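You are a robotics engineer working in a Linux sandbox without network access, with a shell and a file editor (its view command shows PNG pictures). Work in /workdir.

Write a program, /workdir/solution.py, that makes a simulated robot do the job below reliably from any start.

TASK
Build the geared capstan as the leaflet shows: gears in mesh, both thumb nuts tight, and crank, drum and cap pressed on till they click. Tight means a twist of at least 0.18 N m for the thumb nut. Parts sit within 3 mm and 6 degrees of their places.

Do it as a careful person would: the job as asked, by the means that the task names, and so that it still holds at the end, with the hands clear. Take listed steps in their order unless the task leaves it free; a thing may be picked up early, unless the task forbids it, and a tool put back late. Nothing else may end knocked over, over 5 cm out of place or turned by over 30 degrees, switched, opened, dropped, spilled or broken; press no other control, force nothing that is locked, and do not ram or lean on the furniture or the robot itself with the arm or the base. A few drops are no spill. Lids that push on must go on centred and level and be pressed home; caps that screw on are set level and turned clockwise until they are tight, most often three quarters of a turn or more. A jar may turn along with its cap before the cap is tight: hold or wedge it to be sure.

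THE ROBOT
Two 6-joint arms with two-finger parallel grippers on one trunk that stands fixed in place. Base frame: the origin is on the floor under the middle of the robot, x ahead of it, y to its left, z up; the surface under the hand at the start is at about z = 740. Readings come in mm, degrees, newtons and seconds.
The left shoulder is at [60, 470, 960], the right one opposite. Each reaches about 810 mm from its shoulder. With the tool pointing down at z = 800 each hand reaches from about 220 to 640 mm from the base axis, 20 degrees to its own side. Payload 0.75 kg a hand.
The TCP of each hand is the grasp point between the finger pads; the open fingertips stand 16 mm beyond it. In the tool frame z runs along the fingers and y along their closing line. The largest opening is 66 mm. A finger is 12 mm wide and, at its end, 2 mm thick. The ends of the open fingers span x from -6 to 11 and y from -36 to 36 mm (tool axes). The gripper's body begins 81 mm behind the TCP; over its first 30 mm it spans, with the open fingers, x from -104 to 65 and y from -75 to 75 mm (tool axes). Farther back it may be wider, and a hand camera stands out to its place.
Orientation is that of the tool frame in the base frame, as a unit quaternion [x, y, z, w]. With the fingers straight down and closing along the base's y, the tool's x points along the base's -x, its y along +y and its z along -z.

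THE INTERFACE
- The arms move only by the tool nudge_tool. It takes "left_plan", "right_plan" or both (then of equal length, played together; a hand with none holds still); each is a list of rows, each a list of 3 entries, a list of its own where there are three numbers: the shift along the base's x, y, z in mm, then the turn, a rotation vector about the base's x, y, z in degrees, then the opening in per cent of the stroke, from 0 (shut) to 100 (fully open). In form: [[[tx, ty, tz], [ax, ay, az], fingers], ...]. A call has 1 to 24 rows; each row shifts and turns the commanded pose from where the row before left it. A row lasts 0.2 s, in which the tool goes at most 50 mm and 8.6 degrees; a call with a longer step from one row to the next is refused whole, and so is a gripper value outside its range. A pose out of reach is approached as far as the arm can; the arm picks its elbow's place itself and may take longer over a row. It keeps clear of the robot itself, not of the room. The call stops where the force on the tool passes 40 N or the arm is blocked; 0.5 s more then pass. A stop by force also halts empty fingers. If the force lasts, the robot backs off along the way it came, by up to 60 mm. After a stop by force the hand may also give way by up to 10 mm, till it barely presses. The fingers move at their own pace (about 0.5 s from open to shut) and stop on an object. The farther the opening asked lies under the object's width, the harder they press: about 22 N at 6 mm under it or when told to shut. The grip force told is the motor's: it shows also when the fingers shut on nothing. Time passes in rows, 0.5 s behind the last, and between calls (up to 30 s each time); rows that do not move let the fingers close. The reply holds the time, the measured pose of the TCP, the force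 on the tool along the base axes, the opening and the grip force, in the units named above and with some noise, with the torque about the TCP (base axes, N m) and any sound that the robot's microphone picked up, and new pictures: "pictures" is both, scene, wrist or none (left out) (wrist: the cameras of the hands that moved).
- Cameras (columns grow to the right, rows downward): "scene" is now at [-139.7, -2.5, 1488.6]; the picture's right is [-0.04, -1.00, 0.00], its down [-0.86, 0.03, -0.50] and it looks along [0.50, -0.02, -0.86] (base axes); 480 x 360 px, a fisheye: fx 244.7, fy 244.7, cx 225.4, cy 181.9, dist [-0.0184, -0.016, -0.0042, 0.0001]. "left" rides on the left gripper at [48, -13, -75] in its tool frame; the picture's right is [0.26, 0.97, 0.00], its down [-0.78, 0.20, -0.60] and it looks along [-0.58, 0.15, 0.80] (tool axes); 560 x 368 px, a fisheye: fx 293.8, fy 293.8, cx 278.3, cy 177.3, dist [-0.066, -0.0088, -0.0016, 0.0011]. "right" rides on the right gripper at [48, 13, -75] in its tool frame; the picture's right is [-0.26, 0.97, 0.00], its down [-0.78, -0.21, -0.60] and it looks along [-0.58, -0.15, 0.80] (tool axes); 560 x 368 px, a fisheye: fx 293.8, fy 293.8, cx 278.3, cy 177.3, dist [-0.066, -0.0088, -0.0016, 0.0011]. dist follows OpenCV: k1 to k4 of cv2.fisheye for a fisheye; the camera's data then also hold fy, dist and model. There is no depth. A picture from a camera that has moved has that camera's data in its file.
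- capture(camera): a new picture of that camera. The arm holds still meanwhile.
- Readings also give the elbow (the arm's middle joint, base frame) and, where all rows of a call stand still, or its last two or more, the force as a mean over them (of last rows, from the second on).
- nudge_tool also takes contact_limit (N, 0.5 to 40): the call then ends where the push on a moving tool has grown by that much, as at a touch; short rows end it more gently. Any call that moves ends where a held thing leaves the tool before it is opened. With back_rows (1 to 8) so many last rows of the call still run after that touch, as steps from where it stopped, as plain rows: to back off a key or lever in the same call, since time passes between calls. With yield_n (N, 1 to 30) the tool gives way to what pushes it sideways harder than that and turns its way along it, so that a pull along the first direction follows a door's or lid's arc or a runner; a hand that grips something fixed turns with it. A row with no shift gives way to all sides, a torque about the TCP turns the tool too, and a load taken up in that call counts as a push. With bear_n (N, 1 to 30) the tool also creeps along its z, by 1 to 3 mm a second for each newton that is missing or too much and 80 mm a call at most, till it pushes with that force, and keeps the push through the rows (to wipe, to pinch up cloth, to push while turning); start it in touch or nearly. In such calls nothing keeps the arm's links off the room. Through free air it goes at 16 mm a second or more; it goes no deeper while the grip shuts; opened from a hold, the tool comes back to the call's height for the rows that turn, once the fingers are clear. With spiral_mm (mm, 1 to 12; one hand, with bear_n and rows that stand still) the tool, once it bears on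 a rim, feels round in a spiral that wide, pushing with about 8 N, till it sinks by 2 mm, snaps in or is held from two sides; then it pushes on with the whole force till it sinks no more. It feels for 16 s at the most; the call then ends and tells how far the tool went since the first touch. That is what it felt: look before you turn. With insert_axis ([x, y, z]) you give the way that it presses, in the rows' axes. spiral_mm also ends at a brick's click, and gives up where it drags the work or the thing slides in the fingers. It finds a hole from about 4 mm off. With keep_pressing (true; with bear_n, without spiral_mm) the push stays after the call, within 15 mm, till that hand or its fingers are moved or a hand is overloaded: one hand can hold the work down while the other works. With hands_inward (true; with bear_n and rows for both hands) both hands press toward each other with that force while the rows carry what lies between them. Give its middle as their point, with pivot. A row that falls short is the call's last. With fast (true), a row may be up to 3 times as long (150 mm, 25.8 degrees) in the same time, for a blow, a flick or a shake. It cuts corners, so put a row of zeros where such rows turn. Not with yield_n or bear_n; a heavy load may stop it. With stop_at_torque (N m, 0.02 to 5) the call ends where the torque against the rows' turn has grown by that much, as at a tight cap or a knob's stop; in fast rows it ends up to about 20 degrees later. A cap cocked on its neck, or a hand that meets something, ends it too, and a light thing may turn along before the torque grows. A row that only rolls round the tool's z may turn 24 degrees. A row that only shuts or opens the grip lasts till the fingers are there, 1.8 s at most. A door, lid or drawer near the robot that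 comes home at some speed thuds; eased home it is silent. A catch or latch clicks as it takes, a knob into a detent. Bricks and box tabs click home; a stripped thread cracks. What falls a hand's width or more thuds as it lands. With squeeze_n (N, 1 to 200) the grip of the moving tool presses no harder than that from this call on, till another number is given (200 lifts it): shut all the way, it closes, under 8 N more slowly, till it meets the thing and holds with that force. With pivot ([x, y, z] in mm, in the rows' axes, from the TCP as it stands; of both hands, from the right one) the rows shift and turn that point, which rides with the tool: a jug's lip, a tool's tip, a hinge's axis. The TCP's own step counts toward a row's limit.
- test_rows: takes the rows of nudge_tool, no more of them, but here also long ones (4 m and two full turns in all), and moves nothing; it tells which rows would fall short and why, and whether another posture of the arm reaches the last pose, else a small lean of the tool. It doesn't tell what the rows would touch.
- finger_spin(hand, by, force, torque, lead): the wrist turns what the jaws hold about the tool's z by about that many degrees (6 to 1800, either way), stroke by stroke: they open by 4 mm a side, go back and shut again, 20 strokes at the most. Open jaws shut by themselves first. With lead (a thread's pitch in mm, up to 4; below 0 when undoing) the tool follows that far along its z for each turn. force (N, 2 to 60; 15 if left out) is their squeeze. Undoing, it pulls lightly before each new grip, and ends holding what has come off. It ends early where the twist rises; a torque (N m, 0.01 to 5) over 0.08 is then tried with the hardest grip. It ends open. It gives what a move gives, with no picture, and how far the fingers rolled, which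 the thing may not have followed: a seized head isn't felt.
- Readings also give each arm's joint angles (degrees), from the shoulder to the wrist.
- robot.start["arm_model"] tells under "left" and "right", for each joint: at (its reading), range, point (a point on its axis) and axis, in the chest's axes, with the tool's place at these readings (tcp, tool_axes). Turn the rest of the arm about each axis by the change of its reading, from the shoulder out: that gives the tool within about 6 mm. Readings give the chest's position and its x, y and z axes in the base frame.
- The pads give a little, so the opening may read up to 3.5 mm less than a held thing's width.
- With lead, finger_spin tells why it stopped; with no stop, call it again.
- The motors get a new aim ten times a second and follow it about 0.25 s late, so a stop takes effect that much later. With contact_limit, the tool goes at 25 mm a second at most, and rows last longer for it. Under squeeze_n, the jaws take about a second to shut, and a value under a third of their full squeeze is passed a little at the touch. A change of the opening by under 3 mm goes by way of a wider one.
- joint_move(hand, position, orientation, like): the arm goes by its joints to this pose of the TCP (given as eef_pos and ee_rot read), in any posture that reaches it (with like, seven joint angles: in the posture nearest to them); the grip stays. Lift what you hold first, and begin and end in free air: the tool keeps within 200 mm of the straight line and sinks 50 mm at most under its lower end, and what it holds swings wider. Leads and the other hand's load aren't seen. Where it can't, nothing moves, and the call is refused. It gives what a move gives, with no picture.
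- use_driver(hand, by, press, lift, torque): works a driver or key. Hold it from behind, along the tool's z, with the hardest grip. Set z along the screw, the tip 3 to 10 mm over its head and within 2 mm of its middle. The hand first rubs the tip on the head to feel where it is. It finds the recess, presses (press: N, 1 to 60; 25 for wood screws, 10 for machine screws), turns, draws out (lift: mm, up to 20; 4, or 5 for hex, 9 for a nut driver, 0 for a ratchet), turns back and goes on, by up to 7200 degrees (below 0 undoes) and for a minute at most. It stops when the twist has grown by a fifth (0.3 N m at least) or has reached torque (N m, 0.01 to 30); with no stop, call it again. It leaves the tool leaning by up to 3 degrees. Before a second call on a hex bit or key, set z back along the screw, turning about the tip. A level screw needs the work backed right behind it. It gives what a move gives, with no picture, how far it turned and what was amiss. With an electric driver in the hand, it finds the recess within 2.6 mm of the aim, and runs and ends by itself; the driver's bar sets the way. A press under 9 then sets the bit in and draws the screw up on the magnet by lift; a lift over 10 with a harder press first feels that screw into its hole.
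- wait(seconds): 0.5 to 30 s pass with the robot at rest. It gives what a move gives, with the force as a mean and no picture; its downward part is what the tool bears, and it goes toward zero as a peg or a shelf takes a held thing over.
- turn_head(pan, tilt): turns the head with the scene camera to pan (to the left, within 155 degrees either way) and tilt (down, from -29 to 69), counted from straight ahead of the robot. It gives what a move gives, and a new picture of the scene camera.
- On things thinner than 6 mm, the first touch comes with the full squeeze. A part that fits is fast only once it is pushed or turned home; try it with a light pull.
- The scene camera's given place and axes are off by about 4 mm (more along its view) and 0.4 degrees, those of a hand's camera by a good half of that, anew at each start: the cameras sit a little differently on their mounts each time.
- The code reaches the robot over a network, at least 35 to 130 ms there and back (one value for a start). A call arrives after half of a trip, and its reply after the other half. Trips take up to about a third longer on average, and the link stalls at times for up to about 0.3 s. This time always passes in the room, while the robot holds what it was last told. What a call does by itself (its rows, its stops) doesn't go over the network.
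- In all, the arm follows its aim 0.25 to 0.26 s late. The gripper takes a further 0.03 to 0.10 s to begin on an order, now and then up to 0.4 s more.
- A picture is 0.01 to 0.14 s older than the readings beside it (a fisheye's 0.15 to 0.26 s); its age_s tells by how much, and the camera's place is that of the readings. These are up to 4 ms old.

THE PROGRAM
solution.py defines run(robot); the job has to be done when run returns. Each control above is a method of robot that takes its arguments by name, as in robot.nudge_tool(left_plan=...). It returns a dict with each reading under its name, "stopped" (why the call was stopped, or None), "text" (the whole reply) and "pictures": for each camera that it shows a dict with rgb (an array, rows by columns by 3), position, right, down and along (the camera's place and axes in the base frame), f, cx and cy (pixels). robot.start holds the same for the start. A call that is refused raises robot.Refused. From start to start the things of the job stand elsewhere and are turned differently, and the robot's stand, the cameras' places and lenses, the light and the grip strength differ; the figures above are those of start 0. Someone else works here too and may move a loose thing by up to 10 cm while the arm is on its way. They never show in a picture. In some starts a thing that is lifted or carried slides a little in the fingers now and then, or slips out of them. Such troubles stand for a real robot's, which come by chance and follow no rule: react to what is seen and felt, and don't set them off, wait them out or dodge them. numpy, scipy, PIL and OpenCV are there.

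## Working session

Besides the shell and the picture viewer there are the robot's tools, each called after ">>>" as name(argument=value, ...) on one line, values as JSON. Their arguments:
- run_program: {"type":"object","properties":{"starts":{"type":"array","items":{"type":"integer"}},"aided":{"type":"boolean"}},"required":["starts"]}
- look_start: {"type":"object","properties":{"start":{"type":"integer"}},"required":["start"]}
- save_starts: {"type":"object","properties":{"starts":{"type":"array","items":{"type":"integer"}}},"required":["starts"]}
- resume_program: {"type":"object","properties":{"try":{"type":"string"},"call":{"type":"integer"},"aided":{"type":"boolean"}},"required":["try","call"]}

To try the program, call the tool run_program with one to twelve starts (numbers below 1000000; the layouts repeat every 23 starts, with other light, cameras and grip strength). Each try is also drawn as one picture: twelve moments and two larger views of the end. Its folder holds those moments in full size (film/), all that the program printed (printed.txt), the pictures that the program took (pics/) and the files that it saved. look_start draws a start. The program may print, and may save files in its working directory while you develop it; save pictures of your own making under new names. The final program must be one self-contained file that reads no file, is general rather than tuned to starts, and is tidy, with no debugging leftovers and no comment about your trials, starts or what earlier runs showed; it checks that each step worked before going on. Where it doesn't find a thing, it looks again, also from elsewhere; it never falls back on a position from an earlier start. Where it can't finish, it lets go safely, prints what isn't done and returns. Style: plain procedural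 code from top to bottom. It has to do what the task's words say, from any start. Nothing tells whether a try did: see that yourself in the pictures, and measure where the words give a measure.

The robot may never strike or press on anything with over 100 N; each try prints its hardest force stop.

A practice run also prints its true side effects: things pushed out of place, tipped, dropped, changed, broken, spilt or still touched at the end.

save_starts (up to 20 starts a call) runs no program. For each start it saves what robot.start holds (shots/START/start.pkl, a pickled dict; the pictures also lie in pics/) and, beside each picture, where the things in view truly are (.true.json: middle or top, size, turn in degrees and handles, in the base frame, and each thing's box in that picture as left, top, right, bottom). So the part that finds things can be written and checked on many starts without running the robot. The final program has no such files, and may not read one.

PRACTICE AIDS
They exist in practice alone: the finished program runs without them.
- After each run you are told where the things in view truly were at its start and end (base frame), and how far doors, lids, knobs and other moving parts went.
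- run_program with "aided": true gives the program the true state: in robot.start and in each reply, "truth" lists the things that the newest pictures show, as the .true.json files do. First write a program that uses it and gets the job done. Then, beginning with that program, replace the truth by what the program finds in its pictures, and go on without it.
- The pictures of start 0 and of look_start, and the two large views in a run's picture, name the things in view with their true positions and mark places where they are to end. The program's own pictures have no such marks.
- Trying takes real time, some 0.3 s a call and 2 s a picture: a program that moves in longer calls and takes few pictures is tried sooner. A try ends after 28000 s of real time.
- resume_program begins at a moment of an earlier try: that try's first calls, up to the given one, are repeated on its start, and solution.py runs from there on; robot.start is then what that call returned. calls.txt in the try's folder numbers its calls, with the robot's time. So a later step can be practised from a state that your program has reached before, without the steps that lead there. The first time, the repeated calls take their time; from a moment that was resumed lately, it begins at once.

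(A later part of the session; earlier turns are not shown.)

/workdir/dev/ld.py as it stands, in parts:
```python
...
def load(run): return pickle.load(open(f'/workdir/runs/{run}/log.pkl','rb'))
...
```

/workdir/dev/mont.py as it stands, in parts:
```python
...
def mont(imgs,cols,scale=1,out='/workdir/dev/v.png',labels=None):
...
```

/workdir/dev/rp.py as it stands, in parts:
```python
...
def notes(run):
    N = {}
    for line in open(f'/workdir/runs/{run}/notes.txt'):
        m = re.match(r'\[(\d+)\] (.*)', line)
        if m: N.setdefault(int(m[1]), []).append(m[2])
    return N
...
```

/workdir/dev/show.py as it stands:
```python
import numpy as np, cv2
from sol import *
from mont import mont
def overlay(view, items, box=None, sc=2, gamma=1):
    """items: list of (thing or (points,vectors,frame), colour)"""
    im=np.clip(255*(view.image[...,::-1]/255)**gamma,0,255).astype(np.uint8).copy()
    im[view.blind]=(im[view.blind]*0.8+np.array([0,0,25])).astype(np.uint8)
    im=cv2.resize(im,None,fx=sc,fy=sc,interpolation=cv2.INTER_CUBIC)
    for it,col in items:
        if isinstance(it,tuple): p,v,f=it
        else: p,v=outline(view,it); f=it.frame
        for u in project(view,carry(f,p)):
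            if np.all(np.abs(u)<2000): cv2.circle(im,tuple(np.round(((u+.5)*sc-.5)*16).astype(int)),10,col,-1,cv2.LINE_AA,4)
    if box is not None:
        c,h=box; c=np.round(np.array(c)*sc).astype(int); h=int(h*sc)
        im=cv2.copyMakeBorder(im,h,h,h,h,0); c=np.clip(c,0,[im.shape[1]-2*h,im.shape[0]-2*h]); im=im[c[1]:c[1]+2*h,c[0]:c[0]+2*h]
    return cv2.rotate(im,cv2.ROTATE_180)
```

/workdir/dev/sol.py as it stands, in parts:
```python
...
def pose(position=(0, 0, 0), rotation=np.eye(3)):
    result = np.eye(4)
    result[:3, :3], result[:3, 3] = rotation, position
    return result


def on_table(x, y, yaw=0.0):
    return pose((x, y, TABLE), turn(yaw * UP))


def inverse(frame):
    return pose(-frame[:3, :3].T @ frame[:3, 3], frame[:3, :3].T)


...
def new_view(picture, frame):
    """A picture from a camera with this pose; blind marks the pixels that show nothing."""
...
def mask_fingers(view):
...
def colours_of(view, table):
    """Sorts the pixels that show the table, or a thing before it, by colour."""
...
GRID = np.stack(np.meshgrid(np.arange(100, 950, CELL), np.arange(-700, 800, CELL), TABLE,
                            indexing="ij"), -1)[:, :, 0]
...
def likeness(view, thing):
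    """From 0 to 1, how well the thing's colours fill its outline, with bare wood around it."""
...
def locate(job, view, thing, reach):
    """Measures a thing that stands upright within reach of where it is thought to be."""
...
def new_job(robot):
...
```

```bash
cd /workdir && cat src/80_build.py src/90_main.py; cat dev/rp.py; cat dev/x_common.py dev/x_full.py
```

```text
# ---------------------------------------------------------------- building

# The leaflet's steps: the part, its pin's y towards the crank end, the pin's tip and the seat.
STEPS = [("short spacer", -18, 52.3, 12), ("long spacer", -54, 47.3, 12),
         ("pinion", 54, 47.3, 12), ("blue gear", 18, 52.3, 12),
         ("yellow gear", -18, 52.3, 23), ("output gear", -54, 47.3, 34),
         ("pillar", 100, 69.5, 12), ("pillar", -100, 69.5, 12), ("bridge bar", 0, 69.5, 46),
         ("thumb nut", 100, 69.5, 55), ("thumb nut", -100, 69.5, 55),
         ("crank", 54, 64.8, 57), ("drum", -54, 64.8, 57), ("cap", -54, 103, 96)]
PRESSED = "crank", "drum", "cap"
ALONG_PINS = -90 * DEG  # the hand's heading on the plate, its fingers across the row of pins
THREAD, PITCH = 6.0, 1.0
FULL_THREAD = THREAD / PITCH * 2 * np.pi


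def over_pin(job, step, height):
    """The tool pose that holds the builder's part on its pin's line."""
    arm, foot = job.builder, np.array([0, step.y, height])
    tool = holding_at(arm, foot, ALONG_PINS)
    if step.name == "bridge bar":
        tool = pose(foot, turn(-wrapped(yaw_of(tool @ arm.grip), np.pi) * UP)) @ pose(-foot) @ tool
    return job.plate.frame @ tool


def held_foot(job, step):
    """Where the held part's foot is from the foot of its pin."""
    return on_plate(job, job.builder.held.frame)[:3, 3] - [0, step.y, 0]


def clicked(job):
    """Whether this step's part has been heard to click home, and has not popped off since."""
    return job.sounds[-1:] == ["snap"]


def check_over_plate(job):
    """Measures the held part and the plate in one picture."""
    measure_plate(job, check_grip(job, job.builder))


def line_up(job, step):
    """Brings the held part just over its pin."""
    arm = job.builder
    travel(job, arm, over_pin(job, step, step.tip + 22))
    check_over_plate(job)
    goal = over_pin(job, step, step.tip + 2.5)
    move(job, arm, goal, 5)
    settle(job, arm, goal, arm.grip[:3, 3], (1, 1.5, 0.4 if step.name == "bridge bar" else 0.9))


def seek_pin(job, step):
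    """Feels for the pin with the held part, bearing lightly, until the part has sunk on it."""
    arm, goal = job.builder, over_pin(job, step, step.tip - 0.5)
    aside, force = np.zeros(2), 3.5
    across = unit(np.cross(UP, goal[:3, 3] - arm.shoulder))[:2]
    for index, offset in enumerate((0, 0, 0, 0, 1.2, 1.2, -1.2, -1.2, 2.4, 2.4, -2.4, -2.4)):
        rock = min(2.5 * index, 3 + abs(offset))
        r = bear(job, arm, goal, force, aside + 2 * offset * across, rock)
        height = held_foot(job, step)[2]
        tell(job, arm, r, "seek")
        if height < step.tip - 2.5 or clicked(job):
            return
        force = min(force + 1, 6)
        if height > step.tip - 1:
            aside += 0.7 * ((goal @ arm.grip)[:2, 3] + offset * across - arm.held.frame[:2, 3])
    raise Trouble(f"the {step.name} does not find its pin")


def slide_down(job, step, seat):
    """Guides the held part down its pin, rocking and twisting it where it sticks."""
    arm, foot, stuck = job.builder, held_foot(job, step), 0
    start = nudged(over_pin(job, step, 0), np.r_[job.plate.frame[:3, :2] @ foot[:2], 0, 0, 0])
    height = foot[2]
    while height > seat + 1 and stuck < (6 if height > seat + 3 else 1):
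        aim = max(height - (2 if stuck else 9), seat)
        r = bear(job, arm, raised(start, aim), 3 + stuck, rock=2.0 * (stuck > 0),
                 twist=4 * DEG * stuck)
        tell(job, arm, r, "slide")
        before, height = height, held_foot(job, step)[2]
        stuck = stuck + 1 if before - height < 1.5 else 0
    if height > seat + 3:
        raise Trouble(f"the {step.name} does not go down to its seat")


def press_home(job, step):
    """Presses the held part harder and harder until it has clicked."""
    arm = job.builder
    for force in (6, 8, 11, 14):
        if length(held_foot(job, step)[:2]) > 5:
            raise Trouble(f"the {step.name} has missed its peg")
        r = bear(job, arm, raised(true_tool(arm), -0.5), force, rock=0 if clicked(job) else 1.5)
        tell(job, arm, r, "press")
        if clicked(job):
            return
    if "snap" not in job.sounds:
        raise Trouble(f"the {step.name} does not click")
    job.sounds.append("snap")  # it has clicked before, and gives no more


def around_nut(job, step, heading, tips):
    """The tool pose with the nut between the pads and the fingertips this far above its foot."""
    axes = tool_axes(heading)
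    foot = step.seat + THREAD * max(1 - step.turned / FULL_THREAD, 0)
    return job.plate.frame @ pose([0, step.y, foot + tips] - axes @ [step.pad, 0, 16], axes)


def roll(job, step, angle, tips=5.5, **options):
    """Rolls the hand clockwise about the stud."""
    arm, stride = job.builder, (24 if options.get("fast") else 8) * DEG
    angles = np.linspace(0, angle, int(np.ceil(abs(angle) / stride - 1e-6)) + 1)[1:]
    headings = heading_of(on_plate(job, true_tool(arm))) - angles
    path = [readings_for(arm, around_nut(job, step, heading, tips)) for heading in headings]
    return steer(job, arm, path, touching=True, **options)


def regrip_nut(job, step):
    """Opens, rolls the wrist back, centres the hand on the stud by sight and shuts again.

    A nut that runs free is taken on the wrist's axis, so that it does not shove the plate about;
    near its seat it is taken in the middle of the pads, so that it does not roll off them.
    """
    arm = job.builder
    step.pad = 0.3 if step.turned < FULL_THREAD - 270 * DEG else PAD_X
    set_opening(job, arm, 50)
    roll(job, step, -95 * DEG - arm.joints[5], fast=True)
    measure_plate(job, look(job, arm))
    goal = around_nut(job, step, heading_of(on_plate(job, true_tool(arm))), 5.5)
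    settle(job, arm, goal, (step.pad, 0, 10), (1, 1.5, 1.5), 5)
    set_opening(job, arm, 0)
    if abs(arm.width + 1 - GRIPS[step.name][0]) > 3:
        raise Trouble("the fingers have missed the thumb nut")


def stroke(job, step, angle, **options):
    """Turns the gripped nut, and tells whether its twist has stopped the hand."""
    arm = job.builder
    before = arm.joints[5]
    reply = roll(job, step, angle, **options)
    step.turned += arm.joints[5] - before
    job.note("stroke", step.turned / DEG, (arm.joints[5] - before) / DEG, reply["left_moment"], reply["left_wrist_force"], arm.width, carry(inverse(job.plate.frame) @ true_tool(arm), [PAD_X, 0, 16]), (reply["stopped"] or "")[:60], [(t['yaw'], t['centre'][2]) for t in reply.get('truth') or [] if t['name'] == 'thumb nut' and length(t['centre'][:2] - true_tool(arm)[:2, 3]) < 30])
    return bool(reply["stopped"])


def start_nut(job, step):
    """Sets the held nut on its stud and gives it a first turn, so that the thread takes."""
    slide_down(job, step, step.seat + THREAD)
    check_over_plate(job)
    miss = held_foot(job, step) - (step.seat + THREAD) * UP
    job.note("nut on", held_foot(job, step), tilt_of(job.builder.held.frame) / DEG)
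    if length(miss) > 3.5 or tilt_of(job.builder.held.frame) > 15 * DEG:
        raise Trouble("the thumb nut is not level on its stud")
    stroke(job, step, 60 * DEG, tips=2, stop_at_torque=0.17)


def screw_down(job, step):
    """Turns the nut down its stud until its twist has stopped two strokes, then nips it up."""
    arm, nut, stops = job.builder, job.builder.held, 0
    if not step.turned:
        start_nut(job, step)
    arm.held, nut.seat = None, pose((0, step.y, step.seat + THREAD / 2))
    for _ in range(26):
        regrip_nut(job, step)
        left = FULL_THREAD - step.turned
        stopped = stroke(job, step, np.clip(left + 45 * DEG, 24 * DEG, 184 * DEG),
                         stop_at_torque=0.17 if left > 184 * DEG else 0.14)
        stops = stops + 1 if stopped and step.turned > FULL_THREAD - 90 * DEG else 0
        if stops == 2:
            break
    else:
        raise Trouble("the thumb nut does not get tight")
    for _ in range(2):
        regrip_nut(job, step)
        stroke(job, step, 16 * DEG)


def look_at_pin(job, part, step):
    """Looks from above whether the part is on its pin, and notes how it sits there."""
    arm = job.builder
    seated = Record(name=part.name, frame=job.plate.frame @ pose((0, step.y, step.seat)))
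    goal = above(arm, grasp_pose(seated, yaw_of(job.plate.frame) + ALONG_PINS, 0))
    if length(step_between(goal, true_tool(arm))[:3]) > 15:
        arm.opening = opening_for(part)
        travel(job, arm, goal)
    view = look(job, arm)
    measure_plate(job, view)
    part.seat = measure_on_pin(job, view, part, step)
    if part.seat is not None:
        part.seat = pose((0, step.y, part.seat[2, 3]), turn(yaw_of(part.seat) * UP))
        put_plate(job, job.plate.frame)
    return part.seat is not None


def mount(job, part, step):
    """Puts a part on its pin unless it is on it, drives it home, lets go and checks it."""
    arm = job.builder
    if part.seat is None:
        pick_up(job, arm, part)
        line_up(job, step)
        seek_pin(job, step)
    else:
        set_opening(job, arm, opening_for(part))
        close_on(job, arm, part, grasp_for(job, arm, part, near=true_tool(arm)))
        part.seat = None
    if part.name == "thumb nut":
        screw_down(job, step)
    elif part.name in PRESSED:
        press_home(job, step)
    else:
        slide_down(job, step, step.seat)
    part.seat = pose((0, step.y, step.seat), turn(yaw_of(on_plate(job, part.frame)) * UP))
    let_go(job, arm)
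    if not look_at_pin(job, part, step):
        raise lost(part, "is not seen on its pin")
    if part.seat[2, 3] > step.seat + 3.5:
        raise Trouble(f"the {part.name} sits too high")
    if part.name in PRESSED and not clicked(job):
        raise Trouble(f"the {part.name} has popped off again")
    part.seat[2, 3] = step.seat


# ---------------------------------------------------------------- the job

def new_job(robot):
    plate, leaflet, *parts = things = [
        Record(name=name, frame=None, seat=None, last_place=None)
        for name in ("bedplate", "leaflet", *(step[0] for step in STEPS))]
    arms = [new_arm(name, robot.start) for name in ("left", "right")]
    return Record(robot=robot, arms=arms, builder=arms[0], plate=plate, leaflet=leaflet,
                  parts=parts, things=things, clutter=np.zeros(GRID.shape[:2]), sounds=[],
                  surveyed=False)


def free_hands(job):
    """Lifts both hands off whatever they touch, and puts down what they hold."""
    for arm in job.arms:
        if not arm.held and arm.opening < 1:
            set_opening(job, arm, max(arm.width + 13, 45))
        if true_tool(arm)[2, 3] < TABLE + 130:
            move(job, arm, above(arm, true_tool(arm), 60), 8, touching=True)
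    for arm in job.arms:
        if arm.held:
            set_down(job, arm)


def persist(job, work, *arguments):
    """Does a piece of work, and begins it anew with free hands where something goes amiss."""
    for attempt in range(7):
        try:
            if attempt:
                free_hands(job)
            return work(job, attempt > 0, *arguments)
        except Trouble as trouble:
            print(f"Setback: {trouble}.")
            job.note("SETBACK", trouble)
            last = trouble
    raise last


def get_ready(job, again):
    """Finds the plate, calibrates the arms on it, finds the parts and draws the plate near."""
    if not job.surveyed:
        for arm in job.arms:
            move(job, arm, rest_pose(arm), 35)
        read_scene(job)
        views = calibrate(job)
        study_fixtures(job, views)
        survey(job, job.plate.frame[:3, 3], 490, [sort_colours(job, view) for view in views])
        job.surveyed = True
        job.mark()
    elif again:
        find_plate(job)
    draw_plate_near(job)


def next_part(job, name):
    """The loose part of this name that is handiest for the builder."""
    loose = [part for part in job.parts if part.name == name and part.seat is None]
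    return min(loose, key=lambda part: distance_from(job.builder.shoulder, part))


def do_step(job, again, part, step):
    """Fetches a part and mounts it; after a setback, looks first where things have got to."""
    if again:
        find_plate(job)
        place = part.last_place if part.frame is None else part.frame[:3, 3]
        pin = carry(job.plate.frame, [0, step.y, 0])
        if place is not None and length((place - pin)[:2]) < 40:
            if not look_at_pin(job, part, step):
                part.last_place, part.frame = place, None
    if part.seat is None:
        if part.frame is None:
            find(job, part)
        bring(job, part)
    mount(job, part, step)


def fit_part(job, name, y, tip, seat):
    step = Record(name=name, y=job.crank_end * y, tip=tip, seat=seat, turned=0.0, pad=PAD_X)
    job.sounds = []
    persist(job, do_step, next_part(job, name), step)


def run(robot):
    job, to_do = new_job(robot), list(STEPS)
    try:
        persist(job, get_ready)
        while to_do:
            fit_part(job, *to_do[0])
            to_do.pop(0)
        print("The capstan is built.")
    except Trouble as trouble:
        print(f"Giving up: {trouble}. Not fitted: {', '.join(step[0] for step in to_do)}.")
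    try:
        free_hands(job)
        for arm in job.arms:
            park(job, arm)
    except Trouble as trouble:
        print(f"The hands could not be drawn back: {trouble}.")
from dv import *
import re, glob, os
def notes(run):
    N = {}
    for line in open(f'/workdir/runs/{run}/notes.txt'):
        m = re.match(r'\[(\d+)\] (.*)', line)
        if m: N.setdefault(int(m[1]), []).append(m[2])
    return N
class FakeRobot: start = ST
def jobs(run, test):
    """(job, view, notes, reply) as they stood when each hand picture came in"""
    N = notes(run); E = load(run)
    for t, r in E:
        for c, p in (r.get('pictures') or {}).items():
            if c == 'scene' or not test(t, ' ; '.join(N.get(r['n'], []))) or not r.get('things'): continue
            job = new_job(FakeRobot); job.note = lambda *a: None; job.table = np.ones(GRID.shape[:2], bool)
            for th, (name, frame, seat) in zip(job.things, r['things']): th.frame, th.seat = frame, seat
            for arm, a in zip(job.arms, r['arms']):
                arm.error, arm.mount = a['error'], a['mount']; read_arm(arm, r)
                if a['held']:
                    arm.held = min((th for th in job.parts if th.name == a['held'] and th.frame is not None), key=lambda th: length(th.frame[:3, 3] - true_tool(arm)[:3, 3]))
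                    arm.grip = inverse(true_tool(arm)) @ arm.held.frame
            v = hand_view(job.arms[c == 'right'], p); v.n = r['n']; v.tag = t
            yield job, v, N.get(r['n'], []), r
def runs(*pats): return [os.path.basename(d) for p in pats for d in sorted(glob.glob('/workdir/runs/' + p))]


# ======== dev only
import pickle, time, copy
np.set_printoptions(precision=2, suppress=True, linewidth=170)
def dev_job(robot):
    job = Record(robot=robot, arms=[new_arm(n, robot.start) for n in ("left", "right")], tag='', LOG=[], truth={}, n=0)
    out = open('notes.txt', 'w')
    def note(*a): print('[%d]' % job.n, *[round(x, 2) if isinstance(x, float) else x for x in a], file=out, flush=True)
    def log(control, arguments, reply):
        job.n += 1
        job.LOG.append((job.tag, dict(reply, control=control, arguments=arguments, n=job.n, arms=[dict(error=a.error.copy(), mount=a.mount.copy(), lag=a.lag.copy()) for a in job.arms])))
    job.note, job.log = note, log
    return job
def truths(reply):
    return [t for t in reply.get('truth') or []]
def dump(job, **extra):
    pickle.dump(job.LOG, open('log.pkl', 'wb'))
    pickle.dump(dict(arms=[dict(vars(a), held=None) for a in job.arms], plate=job.plate.frame, **extra), open('end.pkl', 'wb'))
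def merged(*replies):
    T = []
    for r in replies:
        T += [t for t in truths(r) if not any(u['name'] == t['name'] and length(np.subtract(u['centre'], t['centre'])) < 5 for u in T)]
    return T
KIND={'drive pinion':'pinion','double gear':'blue gear','output gear':'output gear','short spacer':'short spacer','long spacer':'long spacer','bridge pillar':'pillar','bridge bar':'bridge bar','thumb nut':'thumb nut','hand crank':'crank','capstan drum':'drum','drum cap':'cap','capstan bedplate':'bedplate','capstan leaflet':'leaflet'}
D6 = np.r_[1, 1, 1, DEG, DEG, DEG]
def checkpoint(job):
    state = {k: v for k, v in vars(job).items() if k not in ('robot', 'note', 'log', 'LOG')}
    pickle.dump(state, open('state_%d.pkl' % job.n, 'wb')); job.note('checkpoint')
def restore(robot, path):
    job = dev_job(robot); vars(job).update(pickle.load(open(path, 'rb')))
    for arm in job.arms: read_arm(arm, robot.start)
    return job
def aided_start(robot):
    job = dev_job(robot); job.things, job.clutter = [], []
    for arm in job.arms:
        move(job, arm, pose(arm.shoulder + [210, -30 * arm.side, 70], tool_axes(0)), 35)
    job.tag = 'scene'
    r = play(job, job.arms[0], [row(job.arms[0])], pictures='scene')
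    T = job.T = merged(robot.start, r); n = 0
    for t in T:
        if t['name'] in KIND:
            k = KIND[t['name']]
            if k == 'blue gear':
                n += 1; k = k if n == 1 else 'yellow gear'
            job.things.append(Record(name=k, frame=on_table(*t['centre'][:2], (t['yaw'] + 90) * DEG), seat=None))
        else: job.clutter.append((*t['centre'][:2], np.hypot(*t['size'][:2]) / 2, t['size'][2]))
    job.plate = named(job, 'bedplate')[0]
    if not named(job, 'leaflet'): job.things.append(Record(name='leaflet', frame=job.plate.frame @ pose((275, 40, 0))))
    job.tag = 'cal'
    calibrate(job)
    checkpoint(job)
    return job
def named(job, name): return [t for t in job.things if t.name == name]
def true_of(reply, part):
    c = [t for t in truths(reply) if KIND.get(t['name']) == part.name.replace('yellow', 'blue')]
    t = min(c, key=lambda t: length(t['centre'][:2] - part.frame[:2, 3])) if c else None
    return t and (t['centre'], t['foot_top_z'], t['tilt'], t['yaw'])
def say(job, arm, reply, what, target=None):
    t = true_tool(arm)
    job.note(what, 'foot' if target is not None else 'tcp', (carry(inverse(target), (t @ arm.grip)[:3, 3]) if target is not None else t[:3, 3]), 'F', reply[arm.name + '_wrist_force'], 'w', arm.width, reply['stopped'] or '')
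def aided_more(job):
    job.builder = job.arms[0]
    c = job.plate.frame[:3, 3]
    job.table_spots = np.array([(x, y, TABLE) for x in np.arange(c[0] - 195, 700, 12) for y in np.arange(-300, c[1] + 420, 12)])
    for t in job.things: t.seat = getattr(t, 'seat', None)
    if length(named(job, 'blue gear')[0].frame[:2, 3] - job.builder.shoulder[:2]) > length(named(job, 'yellow gear')[0].frame[:2, 3] - job.builder.shoulder[:2]):
        a, b = named(job, 'blue gear')[0], named(job, 'yellow gear')[0]; a.name, b.name = b.name, a.name
def local(job, part): return carry(inverse(job.plate.frame), part.frame[:3, 3])
def tell(job, arm, r, what):
    extra = [l for l in r['text'].split('\n') if not l.startswith(('left_', 'right_', 'chest', 'head', 'clock', 'left joints', 'truth', 'stopped'))]
    job.note(what, 't', r['clock'], local(job, arm.held) if arm.held else true_tool(arm)[:3, 3], 'F', r[arm.name + '_wrist_force'], 'M', r[arm.name + '_moment'], 'w', arm.width, (r['stopped'] or '')[:100], str(extra)[:300])
def hook(job):
    out = open('notes.txt', 'w'); job.LOG = []; job.n = getattr(job, 'n', 0); job.tag = getattr(job, 'tag', '')
    def note(*a): print('[%d]' % job.n, *[round(x, 2) if isinstance(x, float) else x for x in a], file=out, flush=True)
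    def log(control, arguments, reply):
        job.n += 1
        job.LOG.append((job.tag, dict(reply, control=control, arguments=arguments, n=job.n, arms=[dict(error=a.error.copy(), mount=a.mount.copy(), lag=a.lag.copy(), held=a.held and a.held.name) for a in job.arms],
                                      things=[(t.name, t.frame, t.seat) for t in job.things] if reply.get('pictures') else None)))
        heard = [l for l in reply['text'].split('\n') if l.startswith('heard')]
        if (heard and heard != ['heard: snap']) or (reply.get('stopped') and 'stop_at_torque' not in arguments): note('!!', heard, reply.get('stopped'))
    def mark():
        state = {k: v for k, v in vars(job).items() if k not in ('robot', 'note', 'log', 'LOG', 'mark')}
        pickle.dump(state, open('state_%d.pkl' % job.n, 'wb')); note('checkpoint')
    job.note, job.log, job.mark = note, log, mark
    return job
RESUME = None
LAST = 99
def run(robot):
    job = new_job(robot)
    if RESUME:
        vars(job).update(pickle.load(open(RESUME, 'rb')))
        for t in job.things: t.last_place = getattr(t, 'last_place', None)
        job.surveyed = True
        for arm in job.arms: read_arm(arm, robot.start)
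    hook(job)
    try:
        if not RESUME or job.tag == 'ready': job.step = 0; job.tag = 'ready'; persist(job, get_ready)
        while job.step < min(len(STEPS), LAST):
            name, y, tip, seat = STEPS[job.step]
            job.tag = name; job.note('=====', job.tag, job.LOG[-1][1]['clock'] if job.LOG else '')
            job.mark()
            fit_part(job, name, y, tip, seat)
            job.step += 1
        print('built')
    except Trouble as e:
        job.note('TROUBLE', e); print(job.tag, e)
    finally: dump(job)
    try:
        free_hands(job)
        for arm in job.arms: park(job, arm)
        play(job, job.builder, [row(job.builder)], pictures='scene')
    finally: dump(job)
```

```bash
cd /workdir && grep -h -E "(hover|at grasp|on pin|is|held) cap" runs/02[5-9]*/notes.txt runs/03*/notes.txt 2>/dev/null | awk '{print}' | cut -c1-110 | sort -k2,3 | head -120; ls runs | tail -30; cat dev/final.py dev/build.sh
```

```text
[685] at grasp cap 0.41 0.33 [ 0.55  0.27 -0.61] [-0.74 -0.08 -1.69  0.1   0.06 -0.14]
[685] at grasp cap 0.61 0.54 [-0.19  0.7  -0.06] [-0.87 -0.8  -0.02  0.17  0.16 -0.17]
[687] at grasp cap 0.45 0.4 [ 0.54  0.81 -0.58] [ 0.14 -0.19 -1.68 -0.37 -0.24 -0.07]
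[699] at grasp cap 0.59 0.53 [-0.21 -1.76 -0.  ] [-0.19  0.64 -1.29  0.1  -0.26  0.04]
[705] at grasp cap 0.47 0.42 [ 0.11 -0.42 -0.39] [ 0.02 -0.38  0.36 -0.09  0.07  0.21]
[706] at grasp cap 0.56 0.51 [ 0.56 -1.8   0.14] [ 0.01  0.52 -0.14  0.33  0.01  0.01]
[714] at grasp cap 0.58 0.52 [ 0.16 -0.12 -0.63] [-0.84  0.23 -0.11 -0.1  -0.1   0.02]
[716] at grasp cap 0.57 0.51 [ 0.34  0.1  -0.2 ] [ 0.14 -0.42 -0.    0.15 -0.13 -0.03]
[716] at grasp cap 0.66 0.59 [ 0.17 -2.98 -1.01] [ 0.11  0.37  0.66 -0.23  0.33  0.43]
[716] at grasp cap 0.67 0.6 [ 2.2  -1.52  0.15] [ 0.56  0.26  0.06  0.07 -0.17 -0.08]
[720] at grasp cap 0.65 0.59 [ 0.54 -0.18 -0.58] [ 0.22 -0.26 -0.19  0.27 -0.04 -0.41]
[731] at grasp cap 0.69 0.62 [-0.47 -0.3  -0.49] [ 0.29 -0.42  0.13  0.14  0.15  0.02]
[734] at grasp cap 0.38 0.03 [ 0.01 -0.56  0.82] [ 0.1   0.06  1.47  0.18  0.06 -0.02]
[737] at grasp cap 0.46 0.35 [-0.19 -0.43 -0.12] [-0.47  0.08  0.17  0.08  0.22  0.43]
[738] at grasp cap 0.52 0.41 [ 0.84  0.26 -0.04] [-0.19  0.97  0.37 -0.49 -0.27  0.27]
[746] at grasp cap 0.49 0.42 [0.07 0.16 0.27] [ 1.04 -1.58 -0.99  0.29 -0.07 -0.21]
[747] at grasp cap 0.21 0.17 [-0.15 -1.22 -0.15] [ 1.59 -0.13  2.73 -0.27 -0.35 -0.13]
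[748] at grasp cap 0.53 0.48 [ 0.42 -0.36 -0.04] [-0.22  0.95 -0.98  0.18  0.13 -0.07]
[750] at grasp cap 0.19 0.16 [-0.29  0.07 -0.24] [ 0.19 -0.51  0.37  0.14  0.49 -0.01]
[750] at grasp cap 0.81 0.72 [-0.22  0.02  0.3 ] [-0.07  0.17 -0.18  0.1  -0.01  0.24]
[751] at grasp cap 0.51 0.46 [ 0.25  0.23 -0.35] [-0.07 -0.43 -0.44 -0.09  0.21  0.4 ]
[757] at grasp cap 0.59 0.53 [ 0.35 -0.17 -0.2 ] [ 2.19 -2.82  3.98 -0.75 -0.04  0.18]
[763] at grasp cap 0.52 0.47 [-0.07 -0.22 -0.05] [ 0.99 -1.93  1.84 -0.05 -0.11  0.2 ]
[764] at grasp cap 0.54 0.49 [-0.33 -0.89 -0.2 ] [ 0.55  0.09 -0.5  -0.19 -0.16 -0.  ]
[767] at grasp cap 0.68 0.61 [ 1.2  -2.27  0.18] [ 0.19 -1.49 -0.49 -0.21 -0.1   0.34]
[769] at grasp cap 0.23 0.2 [ 1.1  -1.15 -0.21] [ 0.08 -0.55 -0.58  0.08  0.03  0.34]
[769] at grasp cap 0.49 0.37 [-2.87  1.18  0.35] [ 0.57  0.67 -0.34 -0.12  0.08 -0.35]
[772] at grasp cap 0.38 0.34 [ 2.24 -0.29 -0.06] [ 0.86 -1.01  1.84 -0.   -0.33  0.01]
[776] at grasp cap 0.6 0.54 [-0.02  0.28 -0.45] [-1.28  0.18 -0.57  0.21 -0.01 -0.33]
[792] at grasp cap 0.61 0.55 [ 0.04 -0.01 -0.54] [-0.31  1.33 -0.71  0.19  0.15  0.17]
[793] at grasp cap 0.76 0.68 [ 0.11  0.4  -0.27] [ 0.02  0.09 -0.85 -0.19 -0.31 -0.06]
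[810] at grasp cap 0.52 0.47 [ 0.68 -2.84 -0.5 ] [-0.41  0.43 -0.13 -0.53 -0.48 -0.02]
[814] at grasp cap 0.67 0.61 [ 0.17 -0.06 -0.32] [-0.89 -0.77  0.6  -0.06  0.27 -0.2 ]
[827] at grasp cap 0.76 0.68 [ 0.4 -1.4  0.4] [ 0.43  1.12 -0.3  -0.1  -0.2  -0.15]
[842] at grasp cap 0.73 0.65 [ 0.13 -0.19 -0.33] [-0.05  0.18 -0.36  0.18 -0.    0.09]
[689] held cap 0.91 [-0.47 -0.14  0.95  0.01 -0.82 -0.38]
[689] held cap 0.98 [ 0.    0.18 -0.95 -0.06 -0.09  0.07]
[691] held cap 0.87 [-2.09 -0.03  2.8   0.05 -0.88  0.46]
[703] held cap 0.68 [-0.88 -0.09  0.89  0.    0.52 -0.35]
[709] held cap 0.88 [-0.59  0.04  1.06  0.01  0.01  0.18]
[710] held cap 0.88 [ 0.19  0.04 -1.06 -0.05  0.33 -0.07]
[718] held cap 0.8 [ 0.08 -0.02  1.24  0.    1.3   0.02]
[720] held cap 0.67 [-0.16 -0.01  0.65  0.01 -0.8   0.12]
[720] held cap 0.93 [ 0.13  0.04  0.67 -0.02 -0.07 -0.07]
[724] held cap 0.97 [ 0.36  0.03  1.2  -0.05  1.29  0.03]
[735] held cap 0.97 [-0.47  0.1   0.7  -0.05  0.52  0.35]
[738] held cap 1.0 [-1.52 -0.03 -1.8   0.   -0.79 -0.27]
[741] held cap 0.85 [-0.55  0.16 -0.38 -0.02 -0.72  0.85]
[742] held cap 1.0 [-0.09  0.06 -0.43 -0.01 -1.55 -0.08]
[750] held cap 0.95 [-1.36  0.22 -0.84 -0.05 -0.71  1.  ]
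[752] held cap 0.68 [-0.59  0.    0.7   0.05  0.09  0.05]
[754] held cap 0.94 [-1.67 -0.    0.58  0.01 -0.59 -0.01]
[754] held cap 0.97 [-4.49 -0.2   0.57  0.07 -3.67 -1.45]
[755] held cap 0.83 [ 0.61  0.06  0.55  0.02 -0.04  0.16]
[767] held cap 0.84 [-0.75  0.02  0.03 -0.03  0.81  0.09]
[768] held cap 0.88 [-0.12 -0.06  0.74 -0.04  1.15 -0.25]
[771] held cap 0.91 [ 0.18  0.13  0.67  0.    0.31 -0.25]
[773] held cap 0.88 [-2.35  0.01  0.63 -0.01  0.5  -0.15]
[776] held cap 0.94 [-2.47 -0.04  1.01  0.02 -1.1  -0.11]
[780] held cap 0.77 [-0.4   0.04  0.71  0.02 -0.16  0.07]
[796] held cap 0.77 [ 0.56  0.02  1.95 -0.05  1.31  0.09]
[797] held cap 0.8 [ 0.25 -0.05 -0.18  0.03 -0.13 -0.24]
[818] held cap 0.88 [-0.1   0.12  0.19 -0.1   0.41  0.11]
[831] held cap 0.52 [-2.55  0.11  3.8   0.04 -2.56 -1.61]
[846] held cap 0.89 [-0.39  0.03  0.97  0.   -0.18  0.12]
[678] hover cap 0.6 0.54 [ 0.04  1.91 -0.03]
[680] hover cap 0.55 0.5 [ 3.11 -2.2  -0.05]
[684] hover cap 0.52 0.47 [ 1.5  -0.07 -0.32]
[696] hover cap 0.4 0.35 [3.57 2.33 0.03]
[697] hover cap 0.0 0.0 [-18.   -4.5   0. ]
[700] hover cap 0.3 0.27 [-0.42 -0.9  -0.07]
[700] hover cap 0.42 0.37 [-0.93  1.82 -0.18]
[710] hover cap 0.34 0.31 [-1.37  0.92  0.06]
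[711] hover cap 0.6 0.54 [-3.31  1.32 -0.17]
[713] hover cap 0.4 0.35 [-3.3   1.13 -0.28]
[713] hover cap 0.77 0.69 [ 3.09  0.17 -0.16]
[727] hover cap 0.88 0.79 [4.35 1.57 1.21]
[728] hover cap 0.66 0.59 [-2.02  2.28 -0.33]
[729] hover cap 0.48 0.43 [-15.36   4.95  -0.02]
[731] hover cap 0.63 0.56 [-0.32 -0.11  0.02]
[734] hover cap 0.66 0.6 [ 0.04  3.84 -0.01]
[740] hover cap 0.42 0.32 [-1.74  3.16 -0.15]
[741] hover cap 0.49 0.44 [ 1.83  2.94 -0.16]
[742] hover cap 0.6 0.54 [3.04 5.04 0.16]
[747] hover cap 0.6 0.54 [-2.27  0.28 -0.27]
[747] hover cap 0.75 0.65 [1.05 0.43 0.15]
[750] hover cap 0.59 0.53 [-1.21  0.59 -0.01]
[760] hover cap 0.29 0.25 [-3.61  2.22  0.02]
[761] hover cap 0.41 0.36 [-1.09  0.93 -0.05]
[762] hover cap 0.37 0.31 [-4.41  1.88  0.11]
[762] hover cap 0.62 0.56 [-1.46  1.73 -0.2 ]
[773] hover cap 0.37 0.34 [ 2.71 -2.9   0.01]
[788] hover cap 0.51 0.46 [-1.91  0.9  -0.2 ]
[790] hover cap 0.42 0.37 [ 2.98  0.06 -0.05]
[805] hover cap 0.32 0.28 [-2.24  3.83  0.09]
[823] hover cap 0.39 0.35 [ 3.22  3.74 -0.04]
[839] hover cap 0.49 0.44 [-5.47  0.39 -0.21]
[201] is cap 0.8 [ 410.07 -153.21]
[233] is cap 0.83 [414.3  -84.66]
[248] is cap 0.78 [568.7  -27.35]
[369] is cap 0.8 [ 347.76 -161.5 ]
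[60] is cap 0.79 [ 325.97 -107.41]
[62] is cap 0.78 [534.26 -25.39]
[62] is cap 0.78 [534.6  -25.36]
[62] is cap 0.79 [414.61 -83.51]
[63] is cap 0.76 [ 520.87 -103.34]
[64] is cap 0.79 [542.94 -65.44]
[64] is cap 0.79 [567.07 -25.65]
[64] is cap 0.82 [ 348.92 -163.19]
[64] is cap 0.82 [567.14 -25.74]
[65] is cap 0.66 [ 417.33 -330.36]
[65] is cap 0.71 [ 411.68 -151.43]
[65] is cap 0.78 [ 409.65 -153.03]
[65] is cap 0.79 [ 408.91 -152.85]
[66] is cap 0.75 [ 593.93 -305.88]
[66] is cap 0.77 [243.63 -86.2 ]
[66] is cap 0.79 [370.93   0.89]
[66] is cap 0.83 [ 308.92 -244.81]
[67] is cap 0.71 [648.84 -52.06]
[67] is cap 0.81 [363.11   2.71]
026_start136
026_start26
027_start26
028_start119
028_start126
028_start129
028_start140
029_start143
029_start145
029_start146
029_start147
029_start148
029_start157
030_start230
030_start231
030_start242
030_start243
030_start245
030_start246
030_start247
030_start248
030_start250
030_start252
031_start242
031_start243
031_start246
032_start231
032_start242
032_start243
032_start246
"""builds the stripped solution.py from src/"""
import glob, re, ast, builtins, sys
s = ''.join(open(f).read() for f in sorted(glob.glob('/workdir/src/*.py')))
out = []
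for line in s.split('\n'):
    t = line.strip()
    if t.startswith(('job.note(', 'job.log(', 'job.mark(', 'tell(')): continue
    out.append(line)
s = '\n'.join(out)
s = re.sub(r'^( +)r = (bear\(.*,)\n    ', r'\1\2\n', s, flags=re.M)
s = re.sub(r'^( +)r = bear', r'\1bear', s, flags=re.M)
s = re.sub(r'\n{4,}', '\n\n\n', s).rstrip('\n') + '\n'
open('/workdir/solution.py', 'w').write(s)
tree = ast.parse(s)
for n, l in enumerate(s.split('\n'), 1):
    if len(l) > 100 or l != l.rstrip(): print('long/space', n, l)
    if re.search(r'truth|note\b.*\(|pickle|open\(', l): print('dev?', n, l)
loads = [n.id for n in ast.walk(tree) if isinstance(n, ast.Name) and isinstance(n.ctx, ast.Load)]
top = set()
for n in tree.body:
    if isinstance(n, (ast.FunctionDef, ast.ClassDef)): top.add(n.name)
    elif isinstance(n, ast.Assign): top |= {x.id for t in n.targets for x in ast.walk(t) if isinstance(x, ast.Name)}
    elif isinstance(n, (ast.Import, ast.ImportFrom)): top |= {a.asname or a.name for a in n.names}
print('unused', sorted(top - set(loads) - {'run'}))
for f in tree.body:
    if isinstance(f, ast.FunctionDef):
        st = {n.id for n in ast.walk(f) if isinstance(n, ast.Name) and isinstance(n.ctx, ast.Store)} | {a.arg for a in ast.walk(f) if isinstance(a, ast.arg)} | {n.name for n in ast.walk(f) if isinstance(n, (ast.FunctionDef, ast.ExceptHandler)) and n is not f and n.name}
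        ld = {n.id for n in ast.walk(f) if isinstance(n, ast.Name) and isinstance(n.ctx, ast.Load)}
        if st - ld - {'_'}: print('unused local', f.name, st - ld - {'_'})
        if ld - st - top - set(dir(builtins)): print('UNDEFINED', f.name, ld - st - top - set(dir(builtins)))
        if st & top: print('shadows', f.name, st & top)
print(len(s.split('\n')), 'lines')
#!/bin/bash
# usage: build.sh [extra files appended]  -> solution.py ; also dev/sol.py (library only)
cd /workdir
cat src/*.py > dev/sol.py
cat src/*.py "$@" > solution.py
python3 -m py_compile solution.py
```

```bash
cd /workdir && grep -H -E "(on pin) cap" runs/02[0-9]*/notes.txt runs/03*/notes.txt | cut -c1-140; echo; for n in "short spacer" "long spacer" pinion "blue gear" "yellow gear" "output gear" pillar "bridge bar" "thumb nut" crank drum cap; do python3 - "$n" <<'E'
import sys,glob,re,numpy as np
n=sys.argv[1]
for what in ('hover','at grasp','on pin','held','is'):
    v=[]
    for f in glob.glob('/workdir/runs/02[4-9]*/notes.txt')+glob.glob('/workdir/runs/03*/notes.txt'):
        for l in open(f):
            m=re.match(r'\[\d+\] %s %s ([\d.]+) ([\d.]+)?'%(what,n),l)
            if m: v.append(float(m[2] if what in('hover','at grasp') else m[1]))
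    v=np.sort(v); print(n,what,len(v),v[:5],np.median(v))
E
done; ls runs/030_start231; ls runs/030_start231/pics | tail -20
```

```text
runs/024_start24/notes.txt:[738] on pin cap 0.8 158.47 [ 0.26 -0.01  1.75]
runs/026_start121/notes.txt:[762] on pin cap 0.75 158.45 [-0.2  -0.33  1.76]
runs/026_start136/notes.txt:[728] on pin cap 0.81 159.74 [-0.03 -0.24  1.53]
runs/026_start26/notes.txt:[857] on pin cap 0.75 150.47 [ 0.44 -0.08  1.74]
runs/028_start119/notes.txt:[735] on pin cap 0.88 157.03 [ 0.04 -0.19  1.22]
runs/028_start126/notes.txt:[750] on pin cap 0.67 168.0 [-0.2   0.23  1.81]
runs/028_start129/notes.txt:[804] on pin cap 0.79 152.02 [ 0.33 -0.12  2.23]
runs/028_start140/notes.txt:[781] on pin cap 0.9 157.0 [ 0.2  -0.14  1.57]
runs/029_start143/notes.txt:[719] on pin cap 0.8 158.21 [0.25 0.16 1.69]
runs/029_start145/notes.txt:[700] on pin cap 0.87 156.32 [ 0.44 -0.14  1.74]
runs/029_start146/notes.txt:[778] on pin cap 0.77 163.42 [ 0.04 -0.19  1.76]
runs/029_start147/notes.txt:[783] on pin cap 0.65 154.32 [ 0.26 -0.35  1.9 ]
runs/029_start148/notes.txt:[729] on pin cap 0.77 156.94 [-0.09 -0.03  1.61]
runs/029_start157/notes.txt:[743] on pin cap 0.88 158.85 [-0.29 -0.16  1.52]
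runs/032_start231/notes.txt:[776] on pin cap 0.83 151.82 [-0.2  -0.23  1.65]
runs/032_start242/notes.txt:[774] on pin cap 0.83 150.43 [-0.05 -0.06  1.21]
runs/032_start243/notes.txt:[829] on pin cap 0.79 160.43 [-0.3  -0.35  1.42]
runs/032_start246/notes.txt:[716] on pin cap 0.68 150.74 [ 0.1  -0.13  2.14]

short spacer hover 24 [0.   0.39 0.48 0.56 0.57] 0.73
short spacer at grasp 24 [0.16 0.18 0.35 0.37 0.41] 0.67
short spacer on pin 21 [0.71 0.72 0.72 0.74 0.75] 0.85
short spacer held 22 [0.59 0.61 0.63 0.64 0.7 ] 0.765
short spacer is 22 [0.43 0.46 0.48 0.51 0.51] 0.57
long spacer hover 21 [0.53 0.56 0.56 0.56 0.57] 0.66
long spacer at grasp 22 [0.17 0.24 0.31 0.32 0.33] 0.525
long spacer on pin 21 [0.76 0.79 0.79 0.82 0.83] 0.9
long spacer held 21 [0.49 0.56 0.62 0.64 0.64] 0.73
long spacer is 22 [0.35 0.4  0.43 0.45 0.46] 0.54
pinion hover 26 [0.   0.48 0.62 0.66 0.69] 0.72
pinion at grasp 25 [0.51 0.57 0.61 0.65 0.72] 0.76
pinion on pin 21 [0.79 0.81 0.81 0.81 0.81] 0.85
pinion held 25 [0.72 0.75 0.77 0.77 0.78] 0.82
pinion is 23 [0.42 0.44 0.45 0.46 0.53] 0.59
blue gear hover 26 [0.   0.61 0.62 0.62 0.63] 0.67
blue gear at grasp 26 [0.49 0.49 0.5  0.51 0.52] 0.59
blue gear on pin 21 [0.59 0.6  0.62 0.63 0.63] 0.64
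blue gear held 25 [0.59 0.61 0.62 0.63 0.63] 0.65
blue gear is 23 [0.49 0.49 0.49 0.5  0.51] 0.57
yellow gear hover 77 [0.   0.   0.   0.03 0.55] 0.67
yellow gear at grasp 78 [0.15 0.21 0.4  0.48 0.49] 0.62
yellow gear on pin 19 [0.62 0.63 0.64 0.64 0.64] 0.66
yellow gear held 70 [0.29 0.55 0.59 0.61 0.62] 0.675
yellow gear is 24 [0.28 0.34 0.48 0.54 0.56] 0.62
output gear hover 43 [0.   0.   0.69 0.7  0.72] 0.78
output gear at grasp 42 [0.61 0.66 0.67 0.67 0.67] 0.73
output gear on pin 19 [0.68 0.68 0.69 0.72 0.74] 0.78
output gear held 39 [0.76 0.77 0.77 0.78 0.79] 0.84
output gear is 23 [0.59 0.6  0.6  0.61 0.61] 0.66
pillar hover 43 [0.6  0.74 0.76 0.76 0.77] 0.87
pillar at grasp 45 [0.36 0.41 0.42 0.43 0.43] 0.67
pillar on pin 38 [0.93 0.94 0.95 0.96 0.97] 1.0
pillar held 43 [0.58 0.6  0.62 0.62 0.62] 0.73
pillar is 46 [0.49 0.52 0.53 0.56 0.58] 0.665
bridge bar hover 19 [0.88 0.9  0.9  0.9  0.9 ] 0.91
bridge bar at grasp 20 [0.   0.4  0.46 0.48 0.66] 0.775
bridge bar on pin 20 [0.91 0.95 0.95 0.96 0.96] 0.97
bridge bar held 18 [0.77 0.82 0.82 0.82 0.83] 0.89
bridge bar is 23 [0.5  0.51 0.59 0.59 0.63] 0.69
thumb nut hover 77 [0.   0.22 0.3  0.4  0.45] 0.82
thumb nut at grasp 76 [0.27 0.29 0.3  0.32 0.32] 0.68
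thumb nut on pin 39 [0.14 0.14 0.74 0.75 0.77] 0.87
thumb nut held 97 [0.58 0.63 0.64 0.66 0.68] 0.84
thumb nut is 50 [0.26 0.36 0.42 0.43 0.43] 0.58
crank hover 36 [0.32 0.53 0.53 0.57 0.69] 0.86
crank at grasp 36 [0.45 0.47 0.59 0.63 0.66] 0.785
crank on pin 18 [0.87 0.89 0.9  0.91 0.92] 0.95
crank held 35 [0.78 0.8  0.81 0.82 0.82] 0.88
crank is 25 [0.54 0.58 0.58 0.61 0.61] 0.66
drum hover 37 [0.74 0.82 0.84 0.85 0.87] 0.91
drum at grasp 38 [0.74 0.77 0.79 0.81 0.83] 0.875
drum on pin 18 [0.79 0.85 0.85 0.85 0.87] 0.885
drum held 36 [0.66 0.68 0.71 0.73 0.74] 0.845
drum is 23 [0.5  0.61 0.65 0.66 0.67] 0.72
cap hover 34 [0.   0.25 0.27 0.28 0.31] 0.45
cap at grasp 38 [0.03 0.16 0.17 0.2  0.33] 0.51
cap on pin 18 [0.65 0.67 0.68 0.75 0.75] 0.795
cap held 32 [0.52 0.67 0.68 0.68 0.74] 0.88
cap is 26 [0.66 0.71 0.71 0.75 0.76] 0.79
calls.txt
film
film.png
pics
printed.txt
solution.py
767_left.json
767_left.png
771_right.json
771_right.png
778_right.json
778_right.png
780_right.json
780_right.png
784_right.json
784_right.png
792_left.json
792_left.png
799_left.json
799_left.png
805_left.json
805_left.png
809_left.json
809_left.png
817_left.json
817_left.png
```

```bash
cd /workdir/dev && cat dv.py ld.py mont.py; cat ../runs/030_start231/pics/739_right.json; cat ../runs/030_start231/printed.txt; sed -n 730,760p ../runs/030_start231/calls.txt | cut -c1-150
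```

```text
from show import *; from ld import *
import pickle,time
np.set_printoptions(precision=2,suppress=True,linewidth=170)
ST=pickle.load(open('/workdir/shots/8/start.pkl','rb'))
KIND={'drive pinion':'pinion','double gear':'blue gear','output gear':'output gear','short spacer':'short spacer','long spacer':'long spacer','bridge pillar':'pillar','bridge bar':'bridge bar','thumb nut':'thumb nut','hand crank':'crank','capstan drum':'drum','drum cap':'cap','capstan bedplate':'bedplate'}
def end(run): return pickle.load(open(f'/workdir/runs/{run}/end.pkl','rb'))
def views(run,test=lambda t:True,final=True):
    E=end(run) if final else None; out=[]
    for t,c,p,r in pics(run):
        if c=='scene' or not test(t): continue
        arm=new_arm(c,ST); a=(E['arms'] if final else r['arms'])[c=='right']; arm.error=a['error']; arm.mount=a['mount']; read_arm(arm,r)
        v=hand_view(arm,p); v.tag=t; v.reply=r; v.rgb=p['rgb']; out.append(v)
    return out
import pickle,numpy as np,cv2
def load(run): return pickle.load(open(f'/workdir/runs/{run}/log.pkl','rb'))
def pics(run,tags=None):
    o=[]
    for t,r in load(run):
        for c,p in (r.get('pictures') or {}).items():
            if tags is None or t in tags: o.append((t,c,p,r))
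    return o
def bgr(p,rot=True):
    i=np.ascontiguousarray(p['rgb'][...,::-1])
    return cv2.rotate(i,cv2.ROTATE_180) if rot else i
import sys,cv2,numpy as np
def mont(imgs,cols,scale=1,out='/workdir/dev/v.png',labels=None):
    ims=[]
    for k,i in enumerate(imgs):
        if isinstance(i,str): i=cv2.imread(i)
        i=cv2.resize(i,None,fx=scale,fy=scale,interpolation=cv2.INTER_CUBIC if scale>1 else cv2.INTER_AREA)
        if labels: cv2.putText(i,str(labels[k]),(4,14),0,0.45,(0,255,255),1,cv2.LINE_AA)
        ims.append(i)
    H=max(i.shape[0] for i in ims); W=max(i.shape[1] for i in ims)
    rows=(len(ims)+cols-1)//cols
    o=np.zeros((rows*H,cols*W,3),np.uint8)
    for k,i in enumerate(ims): o[k//cols*H:k//cols*H+i.shape[0],k%cols*W:k%cols*W+i.shape[1]]=i
    cv2.imwrite(out,o)
{"position": [479.8, -73.0, 858.8], "right": [-0.3059, 0.9513, 0.0373], "down": [0.5405, 0.1413, 0.8294], "along": [0.7838, 0.2739, -0.5574], "f": 293.8, "cx": 278.3, "cy": 177.3, "fy": 293.8, "dist": [-0.066, -0.0088, -0.0016, 0.0011], "model": "fisheye", "age_s": 0.233}Setback: the cap is not where it was.
Setback: the cap is not where it was.
The capstan is built.
730 1288.2 s nudge_tool
731 1289.2 s nudge_tool
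732 1290.0 s nudge_tool
733 1291.2 s nudge_tool
734 1292.6 s nudge_tool
735 1297.0 s nudge_tool
736 1302.6 s nudge_tool
737 1303.4 s nudge_tool
738 1304.4 s nudge_tool
739 1305.6 s nudge_tool
740 1306.4 s nudge_tool
741 1307.4 s nudge_tool
742 1308.2 s nudge_tool
743 1308.9 s nudge_tool
744 1309.7 s nudge_tool
745 1310.7 s nudge_tool
746 1311.4 s nudge_tool
747 1312.3 s nudge_tool
748 1313.1 s nudge_tool
749 1313.9 s nudge_tool
750 1314.7 s nudge_tool
751 1316.0 s nudge_tool
752 1317.4 s nudge_tool
753 1321.8 s nudge_tool
754 1322.6 s nudge_tool
755 1324.0 s nudge_tool
756 1324.8 s nudge_tool
757 1325.8 s nudge_tool
758 1328.4 s nudge_tool
759 1329.2 s nudge_tool
760 1330.3 s nudge_tool
```

```bash
cd /workdir/dev && cat show.py; cat > cap1.py <<'E'
from rp import *
from PIL import Image
import json
ims=[]
for n in (739,755):
    p=json.load(open(f'../runs/030_start231/pics/{n}_right.json')); p['rgb']=np.array(Image.open(f'../runs/030_start231/pics/{n}_right.png').convert('RGB'))
    job=new_job(FakeRobot); job.note=lambda *a:None; job.table=np.ones(GRID.shape[:2],bool)
    job.plate.frame=on_table(0,2000); job.leaflet.frame=on_table(0,3000)
    arm=job.arms[1]; arm.width=42
    axes=np.transpose([p[a] for a in ('right','down','along')])
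    v=new_view(p,pose(p['position'],Rotation.from_matrix(axes).as_matrix())); v.arm=arm; v.rim=v.blind; v.gap=42; mask_fingers(v)
    tool=v.frame@inverse(arm.mount)
    v.colours=colours_of(v,~v.blind); v.unsure=v.blind
    cap=job.parts[-1]
    print(tool[:3,3])
    for dz in (-20,-10,0,10,20):
        v.frame[2,3]=p['position'][2]+dz
        cap.frame=on_table(*tool[:2,3])
        fit=locate(job,v,cap,40); th=Record(name='cap',frame=fit.frame)
        print(n,dz,fit.found,likeness(v,th),fit.frame[:3,3])
    ims+= [p['rgb'][::-1,::-1,::-1].copy(), cv2.applyColorMap((v.colours*28).astype(np.uint8),cv2.COLORMAP_JET)[::-1,::-1].copy()]
from mont import mont
mont(ims,2)
E
python3 cap1.py
```

```text
import numpy as np, cv2
from sol import *
from mont import mont
def overlay(view, items, box=None, sc=2, gamma=1):
    """items: list of (thing or (points,vectors,frame), colour)"""
    im=np.clip(255*(view.image[...,::-1]/255)**gamma,0,255).astype(np.uint8).copy()
    im[view.blind]=(im[view.blind]*0.8+np.array([0,0,25])).astype(np.uint8)
    im=cv2.resize(im,None,fx=sc,fy=sc,interpolation=cv2.INTER_CUBIC)
    for it,col in items:
        if isinstance(it,tuple): p,v,f=it
        else: p,v=outline(view,it); f=it.frame
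        for u in project(view,carry(f,p)):
            if np.all(np.abs(u)<2000): cv2.circle(im,tuple(np.round(((u+.5)*sc-.5)*16).astype(int)),10,col,-1,cv2.LINE_AA,4)
    if box is not None:
        c,h=box; c=np.round(np.array(c)*sc).astype(int); h=int(h*sc)
        im=cv2.copyMakeBorder(im,h,h,h,h,0); c=np.clip(c,0,[im.shape[1]-2*h,im.shape[0]-2*h]); im=im[c[1]:c[1]+2*h,c[0]:c[0]+2*h]
    return cv2.rotate(im,cv2.ROTATE_180)
[547.4  -49.29 804.84]
739 -20 0.10967407659493432 0.9 [540.91 -50.59 740.02]
739 -10 0.19533622795800193 0.8495918882759852 [545.82 -47.6  739.92]
739 0 0.1866321812246233 0.8455248392506846 [553.24 -45.85 740.01]
739 10 0.29268659610579056 0.6880537762583466 [557.76 -46.14 739.85]
739 20 0.2584026097749336 0.6769624731746523 [568.78 -42.33 740.06]
[549.02 -50.16 804.83]
755 -20 0.18830463598430994 0.9 [543.01 -51.74 739.97]
755 -10 0.2211687218686716 0.8300326191753741 [546.68 -47.57 740.03]
755 0 0.30887859127061223 0.7180455244298624 [551.59 -46.69 739.88]
755 10 0.30350512670906227 0.8382486758911882 [559.28 -47.23 740.1 ]
755 20 0.2540201872224786 0.6503157940710692 [567.36 -42.58 740.08]
```

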